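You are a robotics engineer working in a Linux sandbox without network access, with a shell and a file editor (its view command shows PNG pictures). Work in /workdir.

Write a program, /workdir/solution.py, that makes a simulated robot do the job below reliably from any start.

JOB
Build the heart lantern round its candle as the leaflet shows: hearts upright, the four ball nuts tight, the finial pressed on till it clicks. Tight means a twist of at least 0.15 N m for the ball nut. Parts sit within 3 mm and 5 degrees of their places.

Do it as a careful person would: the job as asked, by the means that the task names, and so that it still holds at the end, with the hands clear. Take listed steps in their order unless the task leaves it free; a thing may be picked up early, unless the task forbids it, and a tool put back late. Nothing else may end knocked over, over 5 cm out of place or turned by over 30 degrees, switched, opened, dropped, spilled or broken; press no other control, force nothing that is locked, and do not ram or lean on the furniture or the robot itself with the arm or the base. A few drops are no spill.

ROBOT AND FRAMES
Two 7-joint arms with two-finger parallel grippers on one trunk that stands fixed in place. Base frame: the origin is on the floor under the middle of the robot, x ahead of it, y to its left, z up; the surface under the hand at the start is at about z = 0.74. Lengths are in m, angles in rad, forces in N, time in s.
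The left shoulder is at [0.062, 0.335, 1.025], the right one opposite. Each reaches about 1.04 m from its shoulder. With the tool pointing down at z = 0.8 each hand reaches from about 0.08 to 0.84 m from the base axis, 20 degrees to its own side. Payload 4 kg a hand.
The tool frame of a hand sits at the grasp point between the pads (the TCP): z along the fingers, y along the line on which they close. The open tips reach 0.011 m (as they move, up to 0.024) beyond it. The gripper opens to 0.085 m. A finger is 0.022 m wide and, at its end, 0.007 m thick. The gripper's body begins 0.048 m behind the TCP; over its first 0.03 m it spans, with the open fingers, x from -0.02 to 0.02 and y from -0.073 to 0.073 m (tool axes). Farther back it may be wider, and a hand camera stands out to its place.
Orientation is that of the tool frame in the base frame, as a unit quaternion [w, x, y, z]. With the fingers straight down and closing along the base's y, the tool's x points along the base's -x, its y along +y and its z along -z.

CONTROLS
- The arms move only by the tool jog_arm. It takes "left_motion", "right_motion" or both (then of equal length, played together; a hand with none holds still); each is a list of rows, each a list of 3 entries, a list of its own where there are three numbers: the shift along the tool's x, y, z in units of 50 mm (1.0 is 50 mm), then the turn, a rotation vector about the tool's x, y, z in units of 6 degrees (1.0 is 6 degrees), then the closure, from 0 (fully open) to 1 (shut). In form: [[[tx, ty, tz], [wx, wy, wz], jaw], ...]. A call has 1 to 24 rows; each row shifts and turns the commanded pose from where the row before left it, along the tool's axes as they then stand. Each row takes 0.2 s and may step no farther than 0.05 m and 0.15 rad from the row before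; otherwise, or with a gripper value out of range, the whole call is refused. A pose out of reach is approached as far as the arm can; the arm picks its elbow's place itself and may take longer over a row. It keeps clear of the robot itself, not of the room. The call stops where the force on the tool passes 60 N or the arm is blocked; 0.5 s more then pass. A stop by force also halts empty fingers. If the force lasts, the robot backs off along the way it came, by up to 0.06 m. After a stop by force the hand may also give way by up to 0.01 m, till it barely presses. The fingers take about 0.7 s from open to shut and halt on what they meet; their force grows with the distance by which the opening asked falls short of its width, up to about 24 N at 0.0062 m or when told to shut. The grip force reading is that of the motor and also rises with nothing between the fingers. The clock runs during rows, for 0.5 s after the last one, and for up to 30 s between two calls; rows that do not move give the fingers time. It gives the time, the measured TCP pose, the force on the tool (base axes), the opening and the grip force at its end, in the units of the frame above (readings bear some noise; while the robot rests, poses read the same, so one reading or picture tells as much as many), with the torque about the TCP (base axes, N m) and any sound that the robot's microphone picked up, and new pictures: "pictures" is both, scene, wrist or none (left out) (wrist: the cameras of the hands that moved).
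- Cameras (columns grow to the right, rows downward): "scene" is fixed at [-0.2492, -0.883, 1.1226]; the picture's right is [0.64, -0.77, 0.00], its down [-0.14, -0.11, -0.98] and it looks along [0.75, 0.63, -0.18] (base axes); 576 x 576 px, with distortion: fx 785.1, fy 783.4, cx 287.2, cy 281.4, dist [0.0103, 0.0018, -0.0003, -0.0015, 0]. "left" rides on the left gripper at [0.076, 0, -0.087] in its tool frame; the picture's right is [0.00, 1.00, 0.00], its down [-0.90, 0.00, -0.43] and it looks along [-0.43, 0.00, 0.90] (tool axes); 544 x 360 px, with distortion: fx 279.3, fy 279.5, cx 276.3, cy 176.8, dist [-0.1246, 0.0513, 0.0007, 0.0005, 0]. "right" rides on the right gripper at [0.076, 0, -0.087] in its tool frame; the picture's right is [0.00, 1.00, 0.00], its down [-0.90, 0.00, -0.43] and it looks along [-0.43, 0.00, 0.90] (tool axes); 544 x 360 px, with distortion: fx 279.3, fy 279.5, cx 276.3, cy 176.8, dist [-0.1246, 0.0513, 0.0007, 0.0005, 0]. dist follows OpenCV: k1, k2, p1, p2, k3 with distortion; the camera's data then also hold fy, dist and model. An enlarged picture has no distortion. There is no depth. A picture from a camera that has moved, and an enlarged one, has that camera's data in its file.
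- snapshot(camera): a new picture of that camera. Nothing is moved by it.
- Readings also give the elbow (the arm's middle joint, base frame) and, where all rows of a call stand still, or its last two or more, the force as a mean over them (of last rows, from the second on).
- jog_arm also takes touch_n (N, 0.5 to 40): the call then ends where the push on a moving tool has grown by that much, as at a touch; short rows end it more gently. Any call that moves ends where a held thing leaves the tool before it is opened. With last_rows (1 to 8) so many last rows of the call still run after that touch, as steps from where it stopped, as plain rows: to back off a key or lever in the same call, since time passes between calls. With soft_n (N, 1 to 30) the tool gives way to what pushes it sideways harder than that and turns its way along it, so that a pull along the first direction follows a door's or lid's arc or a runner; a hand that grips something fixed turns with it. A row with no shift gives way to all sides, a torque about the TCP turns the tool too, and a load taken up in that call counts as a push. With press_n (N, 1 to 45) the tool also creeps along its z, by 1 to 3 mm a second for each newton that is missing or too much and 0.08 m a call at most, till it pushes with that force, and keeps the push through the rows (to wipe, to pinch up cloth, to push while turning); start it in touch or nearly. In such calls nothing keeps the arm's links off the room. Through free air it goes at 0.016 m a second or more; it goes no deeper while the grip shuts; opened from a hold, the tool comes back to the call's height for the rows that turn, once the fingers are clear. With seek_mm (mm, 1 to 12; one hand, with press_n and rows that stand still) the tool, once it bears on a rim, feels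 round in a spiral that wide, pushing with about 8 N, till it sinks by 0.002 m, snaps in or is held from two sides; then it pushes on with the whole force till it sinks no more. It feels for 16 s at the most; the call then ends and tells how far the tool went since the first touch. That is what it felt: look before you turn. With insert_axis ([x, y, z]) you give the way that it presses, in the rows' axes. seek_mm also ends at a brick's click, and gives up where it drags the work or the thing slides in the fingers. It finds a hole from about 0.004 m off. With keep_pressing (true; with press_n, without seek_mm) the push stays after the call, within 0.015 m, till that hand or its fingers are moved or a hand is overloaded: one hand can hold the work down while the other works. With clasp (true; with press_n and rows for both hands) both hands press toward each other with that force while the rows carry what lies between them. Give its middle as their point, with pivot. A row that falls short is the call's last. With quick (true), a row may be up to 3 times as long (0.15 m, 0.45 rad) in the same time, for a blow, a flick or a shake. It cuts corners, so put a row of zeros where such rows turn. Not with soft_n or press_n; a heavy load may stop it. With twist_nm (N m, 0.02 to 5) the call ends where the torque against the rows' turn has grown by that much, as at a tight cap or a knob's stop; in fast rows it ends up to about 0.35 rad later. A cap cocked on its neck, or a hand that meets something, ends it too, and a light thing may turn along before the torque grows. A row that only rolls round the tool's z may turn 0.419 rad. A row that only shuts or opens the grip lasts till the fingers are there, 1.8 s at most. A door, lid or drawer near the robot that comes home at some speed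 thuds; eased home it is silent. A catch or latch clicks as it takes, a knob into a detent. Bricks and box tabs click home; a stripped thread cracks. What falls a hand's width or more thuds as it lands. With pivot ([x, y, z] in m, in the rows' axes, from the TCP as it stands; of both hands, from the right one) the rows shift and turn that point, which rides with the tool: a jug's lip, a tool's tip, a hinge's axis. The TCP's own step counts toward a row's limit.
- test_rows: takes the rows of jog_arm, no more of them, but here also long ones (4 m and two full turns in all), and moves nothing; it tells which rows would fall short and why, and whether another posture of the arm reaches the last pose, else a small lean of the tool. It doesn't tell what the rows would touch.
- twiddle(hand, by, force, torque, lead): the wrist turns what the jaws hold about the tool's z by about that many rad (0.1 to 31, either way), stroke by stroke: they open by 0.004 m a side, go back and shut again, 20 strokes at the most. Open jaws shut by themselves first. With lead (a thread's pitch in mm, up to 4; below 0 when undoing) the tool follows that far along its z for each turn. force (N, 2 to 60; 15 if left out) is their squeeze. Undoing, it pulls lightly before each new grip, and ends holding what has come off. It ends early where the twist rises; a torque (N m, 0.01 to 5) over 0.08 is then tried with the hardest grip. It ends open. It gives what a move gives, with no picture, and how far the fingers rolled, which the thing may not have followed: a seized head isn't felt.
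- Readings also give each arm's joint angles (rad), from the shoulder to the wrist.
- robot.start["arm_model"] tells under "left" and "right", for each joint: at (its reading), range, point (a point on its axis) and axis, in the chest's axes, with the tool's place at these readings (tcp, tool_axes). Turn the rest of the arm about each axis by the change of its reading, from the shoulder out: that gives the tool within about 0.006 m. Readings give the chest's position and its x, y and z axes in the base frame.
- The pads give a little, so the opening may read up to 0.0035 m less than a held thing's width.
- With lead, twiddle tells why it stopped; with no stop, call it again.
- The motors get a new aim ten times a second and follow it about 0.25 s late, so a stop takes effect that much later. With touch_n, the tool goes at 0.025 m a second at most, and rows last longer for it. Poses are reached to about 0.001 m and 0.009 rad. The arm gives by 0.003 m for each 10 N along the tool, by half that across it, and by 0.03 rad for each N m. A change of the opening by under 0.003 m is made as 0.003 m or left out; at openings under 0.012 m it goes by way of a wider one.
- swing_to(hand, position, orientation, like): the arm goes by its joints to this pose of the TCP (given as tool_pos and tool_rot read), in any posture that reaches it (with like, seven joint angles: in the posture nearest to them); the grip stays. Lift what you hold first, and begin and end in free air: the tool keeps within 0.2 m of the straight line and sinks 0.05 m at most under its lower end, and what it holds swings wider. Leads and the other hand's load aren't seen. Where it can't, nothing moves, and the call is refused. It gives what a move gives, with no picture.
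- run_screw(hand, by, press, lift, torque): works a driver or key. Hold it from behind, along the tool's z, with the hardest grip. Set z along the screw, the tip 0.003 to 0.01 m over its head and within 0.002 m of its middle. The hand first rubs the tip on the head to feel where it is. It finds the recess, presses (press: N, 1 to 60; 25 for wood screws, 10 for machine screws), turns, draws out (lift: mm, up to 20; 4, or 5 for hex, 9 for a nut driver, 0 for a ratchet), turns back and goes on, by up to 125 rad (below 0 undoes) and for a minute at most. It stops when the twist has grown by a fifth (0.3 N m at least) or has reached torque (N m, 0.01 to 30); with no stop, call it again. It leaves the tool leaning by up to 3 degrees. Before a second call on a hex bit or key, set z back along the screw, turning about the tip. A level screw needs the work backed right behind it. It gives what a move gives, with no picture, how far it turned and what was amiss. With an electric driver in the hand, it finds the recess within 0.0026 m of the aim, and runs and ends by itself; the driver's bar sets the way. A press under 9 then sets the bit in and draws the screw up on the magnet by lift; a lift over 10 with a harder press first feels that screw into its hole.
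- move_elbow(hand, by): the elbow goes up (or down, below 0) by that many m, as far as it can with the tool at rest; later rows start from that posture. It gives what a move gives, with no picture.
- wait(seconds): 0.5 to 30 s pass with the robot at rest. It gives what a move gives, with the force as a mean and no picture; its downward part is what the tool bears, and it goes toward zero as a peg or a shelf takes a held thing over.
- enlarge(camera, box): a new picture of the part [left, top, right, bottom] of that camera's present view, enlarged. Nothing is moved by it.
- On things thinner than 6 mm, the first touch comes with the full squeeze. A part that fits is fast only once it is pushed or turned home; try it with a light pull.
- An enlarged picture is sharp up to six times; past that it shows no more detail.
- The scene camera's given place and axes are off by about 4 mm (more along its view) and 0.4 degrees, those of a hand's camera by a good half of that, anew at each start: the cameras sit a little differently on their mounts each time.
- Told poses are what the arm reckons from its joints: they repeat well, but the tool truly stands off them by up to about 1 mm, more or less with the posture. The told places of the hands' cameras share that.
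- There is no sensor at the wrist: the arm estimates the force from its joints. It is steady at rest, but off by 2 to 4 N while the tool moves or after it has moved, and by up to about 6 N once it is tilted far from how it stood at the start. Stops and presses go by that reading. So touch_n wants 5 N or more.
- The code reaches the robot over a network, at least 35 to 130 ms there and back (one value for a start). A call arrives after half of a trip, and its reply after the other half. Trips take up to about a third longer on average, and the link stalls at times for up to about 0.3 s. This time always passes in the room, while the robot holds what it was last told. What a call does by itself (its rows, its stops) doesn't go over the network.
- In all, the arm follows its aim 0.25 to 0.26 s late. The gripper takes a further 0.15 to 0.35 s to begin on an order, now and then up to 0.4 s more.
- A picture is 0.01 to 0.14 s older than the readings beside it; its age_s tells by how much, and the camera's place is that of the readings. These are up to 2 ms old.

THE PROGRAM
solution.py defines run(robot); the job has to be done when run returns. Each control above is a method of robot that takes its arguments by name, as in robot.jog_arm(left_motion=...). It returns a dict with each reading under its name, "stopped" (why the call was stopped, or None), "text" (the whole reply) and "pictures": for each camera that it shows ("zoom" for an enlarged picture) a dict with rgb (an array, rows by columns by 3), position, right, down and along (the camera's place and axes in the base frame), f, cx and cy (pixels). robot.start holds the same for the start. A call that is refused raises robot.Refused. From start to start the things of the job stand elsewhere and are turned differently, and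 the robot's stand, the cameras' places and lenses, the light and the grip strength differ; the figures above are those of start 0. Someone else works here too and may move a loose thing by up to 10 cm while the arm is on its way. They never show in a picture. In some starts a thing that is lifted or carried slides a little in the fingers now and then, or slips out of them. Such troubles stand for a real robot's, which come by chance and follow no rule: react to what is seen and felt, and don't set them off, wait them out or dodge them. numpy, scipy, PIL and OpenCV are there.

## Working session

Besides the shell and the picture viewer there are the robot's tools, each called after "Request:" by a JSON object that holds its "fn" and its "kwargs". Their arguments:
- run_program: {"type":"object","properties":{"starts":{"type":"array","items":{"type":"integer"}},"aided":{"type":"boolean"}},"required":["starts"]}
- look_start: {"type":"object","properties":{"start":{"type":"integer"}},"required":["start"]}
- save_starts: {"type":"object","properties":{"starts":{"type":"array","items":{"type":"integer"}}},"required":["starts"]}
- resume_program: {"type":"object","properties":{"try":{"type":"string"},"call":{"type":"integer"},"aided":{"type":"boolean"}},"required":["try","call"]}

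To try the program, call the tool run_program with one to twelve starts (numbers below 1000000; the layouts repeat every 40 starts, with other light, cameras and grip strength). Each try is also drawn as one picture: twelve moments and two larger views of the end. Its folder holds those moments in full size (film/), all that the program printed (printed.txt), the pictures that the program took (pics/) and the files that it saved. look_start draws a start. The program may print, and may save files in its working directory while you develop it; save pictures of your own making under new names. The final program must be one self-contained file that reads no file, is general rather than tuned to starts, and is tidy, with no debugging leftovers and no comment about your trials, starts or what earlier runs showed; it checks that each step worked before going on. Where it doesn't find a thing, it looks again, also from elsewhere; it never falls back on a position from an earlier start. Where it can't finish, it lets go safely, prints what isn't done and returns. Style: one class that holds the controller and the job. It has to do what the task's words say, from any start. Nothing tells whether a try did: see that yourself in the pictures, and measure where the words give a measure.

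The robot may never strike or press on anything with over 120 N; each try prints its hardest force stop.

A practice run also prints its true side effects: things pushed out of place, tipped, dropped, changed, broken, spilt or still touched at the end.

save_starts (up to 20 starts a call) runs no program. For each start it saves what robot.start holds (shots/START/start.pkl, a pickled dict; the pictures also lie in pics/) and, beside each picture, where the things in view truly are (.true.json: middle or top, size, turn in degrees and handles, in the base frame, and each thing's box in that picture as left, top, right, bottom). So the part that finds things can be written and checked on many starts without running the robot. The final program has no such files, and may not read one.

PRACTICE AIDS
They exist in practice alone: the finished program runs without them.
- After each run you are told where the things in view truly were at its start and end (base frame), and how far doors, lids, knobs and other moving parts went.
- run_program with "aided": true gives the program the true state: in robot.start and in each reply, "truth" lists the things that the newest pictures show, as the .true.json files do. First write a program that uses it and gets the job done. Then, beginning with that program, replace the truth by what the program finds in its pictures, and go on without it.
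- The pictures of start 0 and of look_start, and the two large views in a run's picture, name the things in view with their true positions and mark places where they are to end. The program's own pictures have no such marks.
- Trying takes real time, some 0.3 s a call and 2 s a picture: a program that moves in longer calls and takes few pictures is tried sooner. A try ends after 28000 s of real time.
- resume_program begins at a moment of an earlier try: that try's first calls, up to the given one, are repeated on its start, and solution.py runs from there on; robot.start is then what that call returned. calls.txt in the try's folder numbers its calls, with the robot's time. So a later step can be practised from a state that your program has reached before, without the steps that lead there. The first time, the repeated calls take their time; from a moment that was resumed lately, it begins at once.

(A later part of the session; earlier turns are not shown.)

```bash
cd /workdir && cat src/30_motion.py src/40_vision.py
```

```text
class LanternBuilder:
    """The controller and the job."""

    def __init__(self, robot):
        self.robot = robot
        self.reading = dict(robot.start)
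        self.bias = {hand: np.zeros(3) for hand in HANDS}
        self.aim = {hand: self.tool(hand) for hand in HANDS}
        self.jaw = {hand: 0.0 for hand in HANDS}
        self.mount = {hand: np.eye(4) for hand in HANDS}
        self.held = {hand: None for hand in HANDS}
        self.things = []
        self.fixtures = []
        self.wall = np.inf
        chest = frame(self.reading["chest position"], np.array(self.reading["chest axes"]).T)
        model = self.reading["arm_model"]
        self.shoulder = {hand: apply(chest, model[hand]["point"][1]) for hand in HANDS}
        chain = np.array(model["left"]["point"][1::2] + [model["left"]["tcp"]])
        self.links = np.linalg.norm(np.diff(chain, axis=0), axis=1)

    # ------------------------------------------------------------ readings

    def call(self, control, **arguments):
        reply = getattr(self.robot, control)(**arguments)
        self.reading.update(reply)
        return reply

    def tool(self, hand):
        w, x, y, z = self.reading[hand + "_tool_rot"]
        return frame(self.reading[hand + "_tool_pos"] + self.bias[hand], Rotation.from_quat([x, y, z, w]).as_matrix())

    def width(self, hand):
        return self.reading[hand + "_grip_width"]

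    def force(self, hand):
        return np.array(self.reading[hand + "_contact_force"])

    # ------------------------------------------------------------ reach and room

    def stretch(self, hand, pose):
        """From the shoulder to the wrist."""
        return apply(pose, -self.links[2] * UP) - self.shoulder[hand]

    def posture(self, hand, pose):
        """The joint angles that reach a pose with the elbow up."""
        upper, fore = self.links[:2]
        way = self.stretch(hand, pose)
        span = np.clip(np.linalg.norm(way), upper - fore + MM, upper + fore - MM)
        heading = np.arctan2(way[1], way[0])
        bend = np.arccos((span ** 2 - upper ** 2 - fore ** 2) / (2 * upper * fore))
        lift = (np.arctan2(np.hypot(*way[:2]), way[2])
                - np.arccos((upper ** 2 + span ** 2 - fore ** 2) / (2 * upper * span)))
        wrist = (turn(heading * UP) @ turn([0, lift + bend, 0])).T @ pose[:3, :3]
        side = 1 if hand == "left" else -1
        return np.array([-side * heading, lift, 0, bend, side * np.arctan2(wrist[1, 2], wrist[0, 2]),
                         tilt_of(wrist), side * np.arctan2(-wrist[2, 1], wrist[2, 0])])

    def slack(self, hand, pose):
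        """How much farther the wrist could reach."""
        return self.links[:2].sum() - 0.011 - np.linalg.norm(self.stretch(hand, pose))

    def reaches(self, hand, pose):
        if self.slack(hand, pose) < 0:
            return False
        joints = abs(self.posture(hand, pose))
        return joints[3] < 2.3 and joints[4] < 2.0 and 0.3 < joints[5] < 1.9 and joints[6] < 2.65

    def strain(self, hand, pose):
        """How awkward a pose is for the wrist: rolled far, nearly straight or bent far."""
        bend, roll = abs(self.posture(hand, pose)[5:])
        return 0.02 * roll + 0.5 * (max(roll - 2.3, 0) + max(0.55 - bend, 0) + max(bend - 1.7, 0))

    def leaned(self, hand, pose):
        """The pose with the wrist leant toward the shoulder as far as the reach demands."""
        for _ in range(40):
            if self.slack(hand, pose) >= 0:
                break
            axis = np.cross(pose[:3, 2], pose[:3, 3] - self.shoulder[hand])
            pose = frame(pose[:3, 3], turn(axis / np.linalg.norm(axis) * DEG) @ pose[:3, :3])
        return pose

    def obstacles(self, without=()):
        """(pose, solid) of all that stands about."""
        skipped = [*without, *self.held.values()]
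        return self.fixtures + [(thing.pose, solid) for thing in self.things
                                if not any(thing is other for other in skipped)
                                for solid in SOLIDS[thing.kind]]

    def body(self, width, thing=None):
        """Points on the hand and on what it holds, in the tool frame."""
        points = [filling(solid) for solid in hand_solids(width)]
        if thing:
            points += [apply(thing.grip, filling(solid)) for solid in SOLIDS[thing.kind]]
        return np.vstack(points)

    def clearance(self, poses, body, without=(), enough=0.03):
        """The least distance between a body at these poses and the things about."""
        points = np.vstack([apply(pose, body) for pose in poses])
        least = enough
        for pose, solid in self.obstacles(without):
            middle, size = apply(pose, solid[0]), abs(pose[:3, :3]) @ solid[1] + enough
            near = points[points[:, 2] < middle[2] + size[2]]
            near = near[(abs(near - middle) < size).all(1)]
            if len(near):
                least = min(least, distance(near, pose, solid).min())
        return least

    # ------------------------------------------------------------ moving

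    def between(self, hand, start, goal, step):
        """Poses from start to goal; the wrist rolls the way that its joint allows."""
        def split(pose):
            lean = align(-UP, pose[:3, 2])
            return np.r_[pose[:3, 3], turn_of(lean), yaw_of(lean.T @ pose[:3, :3])]

        first, change = split(start), split(goal) - split(start)
        short = wrap(change[6])
        for roll in (short, short - np.copysign(2 * np.pi, short)):
            change[6] = roll
            count = int(max(np.linalg.norm(change[:3]) / step,
                            (np.linalg.norm(change[3:6]) + abs(roll)) / min(0.13, 6 * step))) + 1
            path = [frame(p[:3], turn(p[3:6]) @ turn(p[6] * UP) @ np.diag([1, -1, -1]))
                    for p in first + np.outer(np.arange(1, count + 1) / count, change)]
            wrist = [self.reading[hand + "_joint angles"][6]]
            wrist += [self.posture(hand, pose)[6] for pose in path]
            if abs(short) < 0.1 or abs(np.unwrap(wrist)[-1]) < np.pi:
                break
        return path

    def follow(self, hand, path, rest=0, **options):
        """Runs through the poses; gives the last reply."""
        rows, first = [], self.aim[hand]
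        last = first
        for pose in list(path) + [path[-1]] * rest:
            change = inverse(last) @ pose
            shift, spin = change[:3, 3], turn_of(change)
            parts = int(max(np.linalg.norm(shift) / 0.0495, np.linalg.norm(spin) / 0.148)) + 1
            rows += [[(turn(-spin * k / parts) @ shift / parts / 0.05).tolist(),
                      (spin / parts / (6 * DEG)).tolist(), self.jaw[hand]] for k in range(parts)]
            last = pose
        for row in range(0, len(rows), 24):
            reply = self.call("jog_arm", **{hand + "_motion": rows[row:row + 24]}, **options)
            if reply["stopped"]:
                break
        if reply["stopped"]:
            way = last[:3, 3] - first[:3, 3]
            last = blend(first, last, (self.tool(hand) - first)[:3, 3] @ way / max(way @ way, 1e-9))
        shift, spin = gap(last, self.tool(hand))
        self.aim[hand] = self.tool(hand) if shift > 0.008 or spin > 3 * DEG or "press_n" in options else last
        return reply

    def move(self, hand, goal, step=0.03, rest=0, **options):
        return self.follow(hand, self.between(hand, self.aim[hand], goal, step), rest, **options)

    def route(self, hand, start, goal, body):
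        """Poses from over the start to over the goal, off the wall and at the lowest height that clears everything."""
        for height in np.arange(max(start[2, 3], goal[2, 3]), 1.2, 0.02):
            over = [raised(pose, height - pose[2, 3]) for pose in (start, goal)]
            across = [self.leaned(hand, pose) for pose in over[:1] + self.between(hand, *over, 0.04)]
            across = [frame([0, min(0, self.wall - 0.02 - apply(pose, body)[:, 1].max()), 0]) @ pose for pose in across]
            low = apart(start, goal) > 0.04 and min(apply(pose, body)[:, 2].min() for pose in across) < TABLE + 0.115
            if not low and self.clearance(across, body) > 0.016:
                return over, across[1:]
        raise Trouble(f"there is no free way for the {hand} hand")

    def travel(self, hand, goal):
        """Up, across and down to the goal."""
        start, thing = self.aim[hand], self.held[hand]
        over, across = self.route(hand, start, goal, self.body(self.width(hand), thing))
        legs = [self.between(hand, start, over[0], 0.035), across, over[1:] + self.between(hand, over[1], goal, 0.03)]
        for leg in legs:
            leg = [self.leaned(hand, pose) for pose in leg]
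            if abs(leg[-1] - self.aim[hand]).max() < 1e-6:
                continue
            if self.follow(hand, leg, rest=1)["stopped"]:
                raise Trouble(f"the {hand} hand was stopped on its way")
            aside = np.cross(self.stretch(hand, leg[-1]), UP)
            if abs((self.reading[hand + "_elbow"] - self.shoulder[hand]) @ aside) > 0.07 * np.linalg.norm(aside):
                self.call("move_elbow", hand=hand, by=0.2)
        shift, spin = gap(self.leaned(hand, goal), self.tool(hand))
        if shift > 0.008 or spin > 3 * DEG:
            raise Trouble(f"the {hand} hand didn't get to its place")

    def set_jaw(self, hand, width):
        """Opens or shuts the fingers; gives the opening that they come to."""
        self.jaw[hand] = float(np.clip(1 - width / OPENING, 0, 1))
        self.follow(hand, [self.aim[hand]])
        return self.width(hand)

    def use(self, hand):
        """Takes the other hand out of the way."""
        self.park(OTHER[hand])

    def park(self, hand):
        self.travel(hand, downward([0.45, 1.15 * self.shoulder[hand][1], 1.08], np.pi))


    # ------------------------------------------------------------ pictures

    def view_of(self, hand, picture):
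        axes = np.column_stack([picture["right"], picture["down"], picture["along"]])
        told = frame(picture["position"], Rotation.from_matrix(axes).as_matrix())
        return SimpleNamespace(
            hand=hand, rgb=np.asarray(picture["rgb"], np.float32), told=told, eye=told @ self.mount[hand],
            tool=told @ inverse(CAMERA), width=self.width(hand), layers={},
            focus=np.array([picture["f"], picture.get("fy", picture["f"])]),
            middle=np.array([picture["cx"], picture["cy"]]), bend=np.array(picture.get("dist", [0] * 5)))

    def heed(self, view):
        """A picture tells the tool's place more finely than the readings; the aim is drawn toward it."""
        hand = view.hand
        self.bias[hand] = view.tool[:3, 3] - self.reading[hand + "_tool_pos"]
        shift, spin = gap(self.aim[hand], view.tool)
        self.aim[hand] = blend(self.aim[hand], view.tool, 1 if shift > 1.5 * MM or spin > DEG else 0.3)
        return view

    def look(self, hand):
        return self.heed(self.view_of(hand, self.call("snapshot", camera=hand)["pictures"][hand]))

    def look_at(self, hand, points, margin=0.006):
        """A picture of the hand's camera, enlarged round the points."""
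        whole = self.view_of(hand, self.robot.start["pictures"][hand])
        eye = self.tool(hand) @ CAMERA @ self.mount[hand]
        size = np.array(whole.rgb.shape[1::-1])
        around = np.vstack([points + margin * way for way in (*np.eye(3), *-np.eye(3))])
        pixels = np.clip(self.project(whole, around, eye), 0, size)
        half = np.clip((np.ptp(pixels, axis=0) / size).max(), 1 / 6, 1) * size / 2
        middle = np.clip((pixels.min(0) + pixels.max(0)) / 2, half, size - half)
        box = [int(round(value)) for value in (*(middle - half), *(middle + half))]
        return self.heed(self.view_of(hand, self.call("enlarge", camera=hand, box=box)["pictures"]["zoom"]))

    @staticmethod
    def project(view, points, eye=None, bent=True):
        local = apply(inverse(view.eye if eye is None else eye), points)
        x, y = np.moveaxis(np.clip(local[..., :2] / np.maximum(local[..., 2:], MM), -3, 3), -1, 0)
        k1, k2, p1, p2, k3 = view.bend * bent
        r2 = x * x + y * y
        gain = 1 + r2 * (k1 + r2 * (k2 + r2 * k3))
        return np.stack([x * gain + 2 * p1 * x * y + p2 * (r2 + 2 * x * x),
                         y * gain + 2 * p2 * x * y + p1 * (r2 + 2 * y * y)], -1) * view.focus + view.middle

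    @staticmethod
    def layers(view, colour):
        if colour not in view.layers:
            view.layers[colour] = [cv2.GaussianBlur(view.rgb @ np.float32(mix), (0, 0), 0.9)
                                   for mix in COLOURS[colour]]
        return view.layers[colour]

    def visible(self, view, points, covers=()):
        """Which points are in the picture, behind neither the fingers nor the given solids."""
        pixels, size = self.project(view, points), np.array(view.rgb.shape[1::-1])
        seen = ((pixels > 3) & (pixels < size - 4)).all(-1)
        for solid in hand_solids(view.width)[6:] + hand_solids(view.width)[:1]:
            seen[seen] = ~shadowed(view.eye[:3, 3], points[seen], view.tool, solid, 1.5 * MM)
        for pose, solid in covers:
            seen[seen] = ~shadowed(view.eye[:3, 3], points[seen], pose, solid, 0.7 * MM)
        return seen

    # ------------------------------------------------------------ fitting outlines to pictures

    def contour(self, view, clouds, pose, covers, spacing):
        """The points of an outline that are in view, their pixels, and the outline's direction in the picture."""
        clouds = [apply(pose, cloud) for cloud in clouds]
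        points, tangents = trace(clouds, [self.project(view, cloud, bent=False) for cloud in clouds], spacing)
        seen = slice(None) if covers is None else self.visible(view, points, covers)
        pixels = self.project(view, points[seen])
        along = self.project(view, (points + tangents)[seen]) - pixels
        return points[seen], pixels, along / np.maximum(np.linalg.norm(along, axis=1), 1e-9)[:, None]

    def edges(self, view, outlines, pose, reach, covers):
        """Looks across the outlines for edges: rows of point, normal, pixel found, scale, strength."""
        rows = [np.zeros((0, 9))]
        for clouds, colour, sense in outlines:
            points, pixels, along = self.contour(view, clouds, pose, covers, 5)
            if not len(points):
                continue
            normals = along[:, ::-1] * [1, -1]
            scale = apply(inverse(view.eye), points)[:, 2] / view.focus[0]
            span = np.ceil(max(reach / np.median(scale), 2.5))
            steps = np.arange(-span - 1.5, span + 1.6, 0.5)
            across = pixels[:, None] + steps[:, None] * normals[:, None]
            profile = np.array([
                sum(map_coordinates(layer, (across + k * along[:, None]).T[::-1], order=1, mode="nearest").T
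                    for k in (-1.5, 0, 1.5)) / 3 for layer in self.layers(view, colour)])
            slope, steps = profile[..., :-4] - profile[..., 4:], steps[2:-2]
            slope = (slope * sense if sense else abs(slope)).max(0)
            peaks = (slope[:, 1:-1] >= slope[:, :-2]) & (slope[:, 1:-1] > slope[:, 2:])
            liking = peaks * np.sqrt(np.maximum(slope[:, 1:-1], 0)) * np.exp(-(steps[1:-1] / span) ** 2)
            best, row = liking.argmax(1) + 1, np.arange(len(points))
            low, top, high = (slope[row, best + k] for k in (-1, 0, 1))
            offset = steps[best] + 0.25 * np.clip((low - high) / np.minimum(low - 2 * top + high, -1e-6), -1, 1)
            rows.append(np.column_stack([apply(inverse(pose), points), normals, pixels + offset[:, None] * normals,
                                         scale, top * (liking.max(1) > 0)]))
        return np.vstack(rows)

    def fit(self, views, outlines, pose, play, pivot=None, reach=0.004, covers=(), calibrate=False):
        """Fits outlines to pictures. play is how far (mm, degrees) the pose may be off along and about
        the pivot's axes. Gives the pose and the share of the outline in view that was found."""
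        pivot = frame(pose[:3, 3]) if pivot is None else pivot
        play = np.r_[play, [2.5, 2.5, 2.5, 0.3, 0.3, 0.3] if calibrate else [0] * 6] * np.repeat([MM, DEG] * 2, 3)
        free, relative = play > 0, inverse(pivot) @ pose

        def unpack(values):
            change = np.zeros(12)
            change[free] = values * play[free]
            return pivot @ frame(change[:3], turn(change[3:6])) @ relative, frame(change[6:9], turn(change[9:]))

        def misses(values, found):
            trial, mount = unpack(values)
            return np.concatenate([
                ((self.project(view, apply(trial, rows[:, :3]), view.told @ mount if calibrate else None)
                  - rows[:, 5:7]) * rows[:, 3:5]).sum(1) * rows[:, 7] for view, rows in zip(views, found)])

        def cost(values, found, slop):
            miss = misses(values, found) / slop
            return np.r_[np.sign(miss) * np.sqrt(np.log1p(miss ** 2) * 40 * len(views) / len(miss)), values]

        values = np.zeros(free.sum())
        for span in np.geomspace(reach, 0.8 * MM, 5):
            rows = [self.edges(view, outlines, pose, span, covers) for view in views]
            found = [part[part[:, 8] > 5] for part in rows]
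            if sum(map(len, found)) < 8:
                return pose, 0.0
            values = least_squares(cost, values, args=(found, span / 3), max_nfev=12).x
            pose, mount = unpack(values)
            if calibrate:
                self.mount[views[0].hand] = mount
                for view in views:
                    view.eye = view.told @ mount
        tolerance = np.maximum(0.5 * MM, 0.8 * np.concatenate([part[:, 7] for part in found]))
        return pose, np.sum(abs(misses(values, found)) < tolerance) / sum(map(len, rows))

    def edge_maps(self, view, colour, sense, shrink):
        """For each of 16 directions, where the shrunk picture has an edge that runs that way."""
        slope = steepest([cv2.resize(layer, None, fx=shrink, fy=shrink, interpolation=cv2.INTER_AREA).T
                          for layer in self.layers(view, colour)]).T
        ridge = np.maximum(abs(slope) - 0.8 * cv2.GaussianBlur(abs(slope), (0, 0), 2.5), 0)
        facing = np.sin(np.angle(slope) - np.arange(16)[:, None, None] * np.pi / 8)
        maps = ridge ** 2 / (ridge ** 2 + 2.5) * np.maximum(facing * sense if sense else abs(facing), 0) ** 8
        return np.array([np.pad(cv2.dilate(layer, np.ones((3, 3))) + 0.2 * layer, 1) / 1.2 for layer in np.float32(maps)])

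    def match(self, views, outlines, poses, shifts, cell, covers=None):
        """How much of the outlines lies within a cell of an edge, in enlarged pictures: for each pose and shift."""
        shifts = np.broadcast_to(np.float32(shifts), (len(poses), *np.shape(shifts)[-2:]))
        scores, weights = np.zeros(shifts.shape[:2]), np.full((len(poses), 1), 1e-9)
        for view in views:
            pixel = np.linalg.norm(view.eye[:3, 3] - poses[0][:3, 3]) / view.focus[0]
            shrink = min(1.5 * pixel / cell, 1)
            lens = np.array([[view.focus[0], 0, view.middle[0] + 0.5], [0, view.focus[1], view.middle[1] + 0.5],
                             [0, 0, 1]]) * [[shrink], [shrink], [1]] @ view.eye[:3, :3].T
            maps = {kind: self.edge_maps(view, *kind, shrink) for kind in {outline[1:] for outline in outlines}}
            for (k, pose), (clouds, *kind) in product(enumerate(poses), outlines):
                points, _, along = self.contour(view, clouds, pose, covers, max(2.5 * cell / pixel, 6))
                way = np.rint(np.arctan2(along[:, 1], along[:, 0]) * 8 / np.pi).astype(int) % 16
                x, y, z = np.float32(lens @ (points - view.eye[:3, 3]).T)[:, None] + np.float32(
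                    lens @ shifts[k].T)[..., None]
                layers = maps[tuple(kind)]
                found = layers[way, np.int32(np.clip(y / z + 1, 0, layers.shape[1] - 1)),
                               np.int32(np.clip(x / z + 1, 0, layers.shape[2] - 1))]
                scores[k] += found.sum(1) / np.sqrt(len(points) + 1)
                weights[k] += len(points) / np.sqrt(len(points) + 1)
        return scores / weights

    def search(self, views, outlines, stance, yaws, low, high, covers=(), cell=0.002):
        """Tries outlines, posed as in stance and turned by each yaw, all over a level area.
        Gives the places, how well each matches, and the best yaw for each."""
        outlines = [([apply(stance, cloud) for cloud in clouds], *rest) for clouds, *rest in outlines
                    if rest[0] == outlines[0][1]]
        traces = [trace(clouds, [cloud[:, :2] / cell for cloud in clouds], 1) for clouds, _, _ in outlines]
        size = int(max(np.hypot(*points[:, :2].T).max() for points, _ in traces) / cell) + 2
        xs, ys = (np.arange(a - size * cell, b + size * cell, cell) for a, b in zip(low, high))
        grid = np.stack(np.meshgrid(xs, ys, [traces[0][0][:, 2].mean()], indexing="ij"), -1)[:, :, 0]
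        _, colour, sense = outlines[0]
        field, weight = 0, 0
        for view in views:
            pixels = np.float32(self.project(view, grid))
            seen = cv2.resize(np.float32(self.visible(view, grid[::3, ::3], covers)), grid.shape[1::-1])
            slope = steepest([cv2.GaussianBlur(cv2.remap(layer, pixels, None, cv2.INTER_LINEAR,
                                                         borderMode=cv2.BORDER_REPLICATE), (0, 0), 0.9)
                              for layer in self.layers(view, colour)])
            field = field + seen * abs(slope) / (abs(slope) + 4) * np.exp(1j * np.angle(slope) * (1 if sense else 2))
            weight = weight + seen
        field = field / np.maximum(weight, 1)
        scores = []
        for yaw in yaws:
            kernel = np.zeros((2 * size + 1,) * 2, complex)
            for (points, tangents), (_, _, sense) in zip(traces, outlines):
                place = (points[:, 0] + 1j * points[:, 1]) * np.exp(1j * yaw) / cell + size * (1 + 1j)
                inward = np.exp(1j * (np.arctan2(tangents[:, 1], tangents[:, 0]) + yaw + np.pi / 2))
                np.add.at(kernel, (np.rint(place.real).astype(int), np.rint(place.imag).astype(int)),
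                          inward * sense if sense else inward ** 2)
            kernel /= sum(len(points) for points, _ in traces)
            scores.append(sum(cv2.matchTemplate(np.float32(part(field)), np.float32(part(kernel)), cv2.TM_CCORR)
                              for part in (np.real, np.imag)))
        return grid[size:-size, size:-size, :2], np.max(scores, 0), np.array(yaws)[np.argmax(scores, 0)]
```

```bash
cd /workdir && cat src/50_find.py src/60_handle.py
```

```text
    # ------------------------------------------------------------ finding things

    def all(self, *kinds):
        return [thing for thing in self.things if thing.kind in kinds]

    def one(self, kind):
        return self.all(kind)[0]

    def add(self, kind, seat, on=None):
        """Lists a thing; its seat is its pose on what it stands on, or in the room."""
        pose = on.pose @ seat if on else seat
        self.things.append(SimpleNamespace(kind=kind, pose=pose, seat=seat, on=on, grip=None, built=False))

    def put(self, thing, pose):
        """Notes where a thing is, and with it all that stands on it."""
        thing.pose = pose
        for other in self.things:
            if other.on is thing:
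                other.pose = pose @ other.seat

    def surface(self, places):
        """The height of the rack or table under these places."""
        height = np.full(np.shape(places)[:-1], TABLE)
        for rack in self.all("post rack", "panel rack"):
            half = SOLIDS[rack.kind][0][1]
            local = (np.asarray(places)[..., :2] - rack.pose[:2, 3]) @ rack.pose[:2, :2]
            height[(abs(local) < half[:2]).all(-1)] = TABLE + 2 * half[2]
        return height

    def find(self, kind, views, low, high, count=1, without=()):
        """The poses of up to so many things of a kind that rest in an area."""
        stance, yaws = STANCES.get(kind, frame()), np.array(YAWS.get(kind, [0])) * DEG
        others, rows = self.obstacles(without), []
        area = np.stack(np.meshgrid(*np.linspace(low, high, 60).T), -1)
        for level in np.unique(self.surface(area)):
            part = area[self.surface(area) == level]
            places, scores, best = self.search(views, OUTLINES[kind], raised(stance, level), yaws,
                                               part.min(0) - 0.015, part.max(0) + 0.015, others)
            good = (scores > MATCH.get(kind, 0.5)) & (self.surface(places) == level)
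            rows.append(np.column_stack([places[good], np.full(good.sum(), level), best[good], scores[good]]))
        rows, poses = np.vstack(rows), []
        while len(poses) < count:
            for pose, solid in others:
                rows = rows[distance(rows[:, :3] + 0.008 * UP, pose, solid) > 0.003]
            if not len(rows):
                break
            best = rows[rows[:, 4].argmax()]
            poses.append(frame(best[:3], yaw=best[3]) @ stance)
            others = [(poses[-1], solid) for solid in SOLIDS.get(kind, [])]
        return poses

    def overlook(self, hand, x, y):
        """A whole picture from high up, with the camera straight down."""
        self.travel(hand, downward([x, y, 1.11], np.pi, -25.5 * DEG))
        return self.look(hand)

    def sweep(self, attempt):
        """Pictures of the whole table, from other places with each attempt."""
        x, shift = ((0.56, 0), (0.48, -0.07), (0.62, -0.04))[attempt]
        views = []
        for hand, ys in (("right", (-0.36, -0.14)), ("left", (0.44, 0.25, 0.06))):
            self.use(hand)
            views += [self.overlook(hand, x, y + shift) for y in ys]
        return views

    def survey(self):
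        """Finds the table's edge, the racks, the leaflet and all parts, and sets up the cameras."""
        views = []
        for attempt in range(3):
            views += self.sweep(attempt)
            missing = self.take_stock(views)
            if not missing:
                break
        else:
            raise Trouble(f"the {missing} wasn't found")
        for hand in HANDS:
            self.calibrate(hand)
        for view in views:
            view.eye = view.told @ self.mount[view.hand]
        for rack in self.all("post rack", "panel rack"):
            self.put(rack, self.fit(views, OUTLINES[rack.kind], rack.pose, (5, 5, 0, 0, 0, 2), reach=0.007,
                                    covers=self.obstacles([rack]))[0])

    def take_stock(self, views):
        """Lists the things in these pictures; gives the first kind that is missing."""
        self.things, self.fixtures = [], []
        edge = self.find("table", views, (0.2, -0.02), (0.55, 0.02))
        if not edge:
            return "table"
        self.front = edge[0][0, 3]
        for kind, low, high in (("panel rack", (self.front + 0.12, -0.6), (0.8, -0.15)),
                                ("post rack", (self.front + 0.12, 0.05), (0.8, 0.55)),
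                                ("leaflet", (0.66, -0.35), (0.95, 0.35))):
            poses = self.find(kind, views, low, high)
            if not poses:
                return kind
            self.add(kind, poses[0])
        for y in (-0.087, -0.029, 0.029, 0.087):
            self.add("post", frame([0.1, y, 0.003], yaw=np.pi / 2), self.one("post rack"))
        for x, y, colour in ((0.0675, -0.064, "red"), (0.0675, 0.064, "pink"),
                             (0.1225, 0.064, "red"), (0.1225, -0.064, "pink")):
            self.add(colour + " panel", frame([x, y, 0.003], yaw=-np.pi / 2), self.one("panel rack"))
        for kind, count in (("roof", 1), ("base", 1), ("cup", 1), ("candle", 1), ("finial", 1), ("nut", 4)):
            poses = self.find(kind, views, (self.front, -0.55), (0.9, 0.65), count)
            if len(poses) < count:
                return kind
            for pose in poses:
                self.add(kind, pose)
        self.wall = max(0.54, max(thing.pose[1, 3] for thing in self.things) + 0.06)
        self.fixtures = [(frame([self.front, 0, TABLE]), block((0, 900), (-900, 900), (-50, 0))),
                         (frame([0, self.wall, TABLE]), block((0, 1200), (0, 200), (0, 900)))]
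        return None

    def calibrate(self, hand):
        """Finds how the camera sits on the hand, from views of the base from several sides."""
        base = self.one("base")
        self.use(hand)
        for _ in range(3):
            views = []
            for yaw, pitch, shift in ((180, -25, (0.07, 0.03)), (100, 0, (0.02, 0.04)), (180, 0, (0.03, -0.04)),
                                      (260, 0, (0.02, -0.04))):
                pose = downward(base.pose[:3, 3] + 0.2 * UP, yaw * DEG, pitch * DEG) @ frame([-shift[0], shift[1], 0])
                while self.slack(hand, pose) < 0:
                    pose[:2, 3] -= 0.02 * self.stretch(hand, pose)[:2]
                self.travel(hand, pose)
                views.append(self.look_at(hand, apply(base.pose, square(80, 18))))
            pose, share = self.fit(views, OUTLINES["base"], base.pose, (5, 5, 0, 0, 0, 3), reach=0.007,
                                   covers=self.obstacles([base]), calibrate=True)
            if share > 0.78:
                base.pose = pose
                return
            self.mount[hand] = np.eye(4)
            self.recover(hand, base)
        raise Trouble(f"the {hand} camera couldn't be set up")

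    def spot(self, hand, thing):
        """Looks closely at a thing where it is thought to be; tells whether it is there."""
        outlines, first = OUTLINES[thing.kind], np.vstack(OUTLINES[thing.kind][0][0])
        play, radius = PLAY.get(thing.kind, (3, 3, 0, 0, 0, 3)), 0.005 if thing.kind in RACKED else 0.014
        view = self.look_at(hand, apply(thing.pose, first), radius + 0.003)
        covers, place = self.obstacles([thing]), thing.pose[:2, 3]
        stance = frame([*-place, 0]) @ thing.pose
        yaws = np.arange(-6, 7) * play[5] * DEG / 2 if play[5] else [0]
        cell = np.clip(np.ptp(first, axis=0).max() / 44, 0.4 * MM, 1.2 * MM)
        places, scores, best = self.search([view], outlines[:1], stance, yaws, place - radius, place + radius,
                                           covers, cell)
        peak = np.unravel_index(scores.argmax(), scores.shape)
        pose = frame([*places[peak], 0], yaw=best[peak]) @ stance
        pose, share = self.fit([view], outlines, pose, play, reach=2.5 * cell, covers=covers)
        if share < 0.45 or scores[peak] < 0.25:
            return False
        thing.pose = pose
        return True

    def recover(self, hand, thing):
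        """Looks for a loose thing that isn't where it was: first round about, then all over the table."""
        place = thing.pose[:2, 3]
        for attempt in range(4):
            if attempt == 0:
                views = [self.overlook(hand, np.clip(place[0] - 0.07, 0.45, 0.6), np.clip(place[1] + y, -0.4, 0.44))
                         for y in (-0.05, 0.05)]
                poses = self.find(thing.kind, views, place - 0.14, place + 0.14, without=[thing])
            else:
                poses = self.find(thing.kind, self.sweep(attempt - 1), (self.front, -0.55), (0.9, 0.65),
                                  without=[thing])
                self.use(hand)
            if poses:
                thing.pose = poses[0]
                return
        raise Trouble(f"the {thing.kind} wasn't found again")

    def sight(self, hand):
        """Measures where the lantern stands now, from its base or, once that is on, from its roof."""
        base, roof, thing = self.one("base"), self.one("roof"), self.held[hand]
        part = roof if roof.built else base
        view = self.look_at(hand, apply(part.pose, square(80, 18)))
        covers = self.obstacles([part])
        if thing:
            covers += [(view.tool @ thing.grip, solid) for solid in SOLIDS[thing.kind]]
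        pose, share = self.fit([view], OUTLINES[part.kind], part.pose, (4, 4, 0, 0, 0, 3), reach=0.005, covers=covers)
        if share < 0.5:
            raise Trouble("the lantern isn't where it was")
        self.put(base, pose @ inverse(part.pose) @ base.pose)

    # ------------------------------------------------------------ taking and putting

    def holds(self, thing):
        """The tool poses, in the thing's frame, with which it may be taken."""
        level = frame(rotation=thing.pose[:3, :3].T)
        if thing.kind == "base":
            return [frame(yaw=side) @ downward([0, 0.0486, 0.028], yaw) for side in QUARTERS for yaw in (0, np.pi)]
        if thing.kind.endswith("panel"):
            return [downward([0, 0, 0.115], yaw) @ frame(rotation=turn([lean * DEG, 0, 0]))
                    for yaw in (0, np.pi) for lean in range(-6, 7)]
        if thing.kind == "nut":
            height = 0.009 if tilt_of(thing.pose) < 10 * DEG else 0.011
            return [level @ pinch(height, 0.024, yaw, lean * DEG) for yaw in ALL_ROUND for lean in range(0, -31, -6)]
        if thing.kind == "finial":
            return [level @ pinch(0.007, 0.035, yaw_of(thing.pose) + yaw, lean * DEG)
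                    for yaw in (np.pi / 2, -np.pi / 2) for lean in range(30, -31, -6)]
        height, yaws, leans = {"cup": (0.037, ALL_ROUND, (0, -6, -12)), "candle": (0.066, ALL_ROUND, (0, -6, -12, -18)),
                               "post": (0.14, QUARTERS, (0, -3, -6, -9)), "roof": (0.038, QUARTERS, (0,))}[thing.kind]
        return [downward([0, 0, height], yaw, lean * DEG) for yaw in yaws for lean in leans]

    def plan(self, hand, thing, goals, holds=None):
        """The best way to take a thing so that it can be put at one of the goals: (merit, hold, goal)."""
        body, best = self.body(GRIPS[thing.kind][0]), (-np.inf, None, None)

        def cramp(pose):
            room = self.clearance([raised(pose, height) for height in (0.008, 0.03, 0.06)], body, [thing], 0.008)
            return 60 * (0.008 - room) + 5 * (room < 0.001)

        for hold in holds or self.holds(thing):
            pose = thing.pose @ hold
            if not all(self.reaches(hand, raised(pose, height)) for height in (0, LIFTS.get(thing.kind, 0.012))):
                continue
            merit = -self.strain(hand, pose) - 2 * (np.pi - tilt_of(pose))
            if merit < best[0]:
                continue
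            merit -= cramp(pose)
            for strain, k in sorted((self.strain(hand, goal @ hold), k) for k, goal in enumerate(goals)
                                    if self.reaches(hand, raised(goal @ hold, 0.02))):
                if merit - strain > best[0] and (total := merit - strain - cramp(goals[k] @ hold)) > best[0]:
                    best = (total, hold, goals[k])
        return best

    def settle(self, hand, pose):
        if gap(self.aim[hand], pose)[0] < 0.006 and gap(self.aim[hand], pose)[1] < 5 * DEG:
            self.move(hand, pose, rest=1)
        else:
            self.travel(hand, pose)

    def feel(self, hand, goal, force=8.0):
        """Moves straight toward the goal till something is touched; gives the distance left."""
        self.move(hand, goal, step=0.005, touch_n=force)
        return np.linalg.norm(self.tool(hand)[:3, 3] - goal[:3, 3])

    def grasp(self, hand, thing, goals, holds=None):
        """Finds the thing, comes down on it and shuts the fingers; gives the goal that suits the grip."""
        opening, width = GRIPS[thing.kind]
        for _ in range(6):
            merit, hold, goal = self.plan(hand, thing, goals, holds)
            if merit < -5:
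                raise Trouble(f"there is no room or reach to take the {thing.kind}")
            self.jaw[hand] = 1 - opening / OPENING
            top = max(apply(thing.pose, filling(solid))[:, 2].max() for solid in SOLIDS[thing.kind])
            over, before = top - (thing.pose @ hold)[2, 3], thing.pose
            self.settle(hand, raised(thing.pose @ hold, max(over + 0.035, 0.06)))
            if not self.spot(hand, thing):
                if thing.on is None:
                    self.recover(hand, thing)
                continue
            if apart(before, thing.pose) > 0.008:
                continue
            pose = thing.pose @ hold
            self.move(hand, self.leaned(hand, raised(pose, max(over + 0.028, 0.025))), step=0.02)
            if self.feel(hand, pose) < 0.003 and abs(self.set_jaw(hand, 0) - width + 0.0015) < 0.003:
                thing.grip, self.held[hand] = inverse(self.tool(hand)) @ thing.pose, thing
                return goal
            self.release(hand, opening)
        raise Trouble(f"the {thing.kind} couldn't be taken")

    def release(self, hand, opening=None):
        """Opens the fingers and draws the hand back."""
        self.set_jaw(hand, opening or GRIPS[self.held[hand].kind][0])
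        self.held[hand] = None
        self.follow(hand, [self.leaned(hand, self.aim[hand] @ frame(-way * UP)) for way in np.linspace(0.01, 0.05, 4)])

    def take(self, hand, thing, goals, holds=None):
        """Grasps a thing and draws it straight up from where it stands; gives the goal that suits the grip."""
        self.use(hand)
        goal = self.grasp(hand, thing, goals, holds)
        self.move(hand, raised(self.aim[hand], LIFTS.get(thing.kind, 0.012)), step=0.006)
        return goal

    def carry(self, hand, pose):
        """Brings the held thing to a pose."""
        self.settle(hand, pose @ inverse(self.held[hand].grip))

    def inspect(self, hand):
        """Finds how the held thing lies in the fingers; gives its pose."""
        thing = self.held[hand]
        outlines = PANEL_ENDS[np.sign(thing.grip[0, 0])] if thing.kind.endswith("panel") else OUTLINES[thing.kind]
        cloud = np.vstack([cloud for clouds, _, _ in outlines for cloud in clouds])
        view = self.look_at(hand, apply(self.tool(hand) @ thing.grip, cloud))
        play = (3, 0.7, 1, 0, 0, 0) if thing.kind == "nut" else (3, 0.7, 2, 0.7, 2, 0.7)
        pose, share = self.fit([view], outlines, view.tool @ thing.grip, play, view.tool, 0.003)
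        if share < 0.4:
            raise Trouble(f"the {thing.kind} isn't seen in the fingers")
        thing.grip = inverse(view.tool) @ pose
        return pose

    def set_down(self, hand, goal):
        """Stands the held thing on a surface."""
        thing = self.held[hand]
        self.carry(hand, raised(goal, 0.015))
        self.inspect(hand)
        self.move(hand, raised(goal, 0.008) @ inverse(thing.grip))
        self.feel(hand, raised(goal, -0.006) @ inverse(thing.grip), 5)
        thing.pose = goal
        self.release(hand)

    def line_up(self, hand, goal, height):
        """Turns the held thing, so high over the goal, as the goal asks; gives the aim that brings it there."""
        thing = self.held[hand]
        for _ in range(3):
            pose = self.inspect(hand)
            if gap(pose, goal)[1] < 0.7 * DEG:
                break
            self.move(hand, raised(goal, height) @ inverse(thing.grip), step=0.005, rest=1)
        lever = pose[:3, 3] - (pose @ inverse(thing.grip))[:3, 3]
        return frame(goal[:3, 3] - lever, self.aim[hand][:3, :3])

    def insert(self, hand, seat, depth, force):
        """Pushes the held thing into its seat (a pose in the base's frame), which is so deep."""
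        thing, base = self.held[hand], self.one("base")
        for _ in range(4):
            self.carry(hand, raised(base.pose @ seat, depth + 0.012))
            self.sight(hand)
            home = self.line_up(hand, base.pose @ seat, depth + 0.012)
            self.move(hand, raised(home, depth + 0.004), step=0.005)
            self.feel(hand, raised(home, -0.006), force)
            if self.tool(hand)[2, 3] < home[2, 3] + 0.002:
                self.build_in(thing, seat)
                return
            self.move(hand, raised(home, depth + 0.012), step=0.006)
        raise Trouble(f"the {thing.kind} didn't go into its seat")

    def build_in(self, thing, seat):
        thing.on, thing.seat, thing.built = self.one("base"), seat, True
        thing.pose = thing.on.pose @ seat
```

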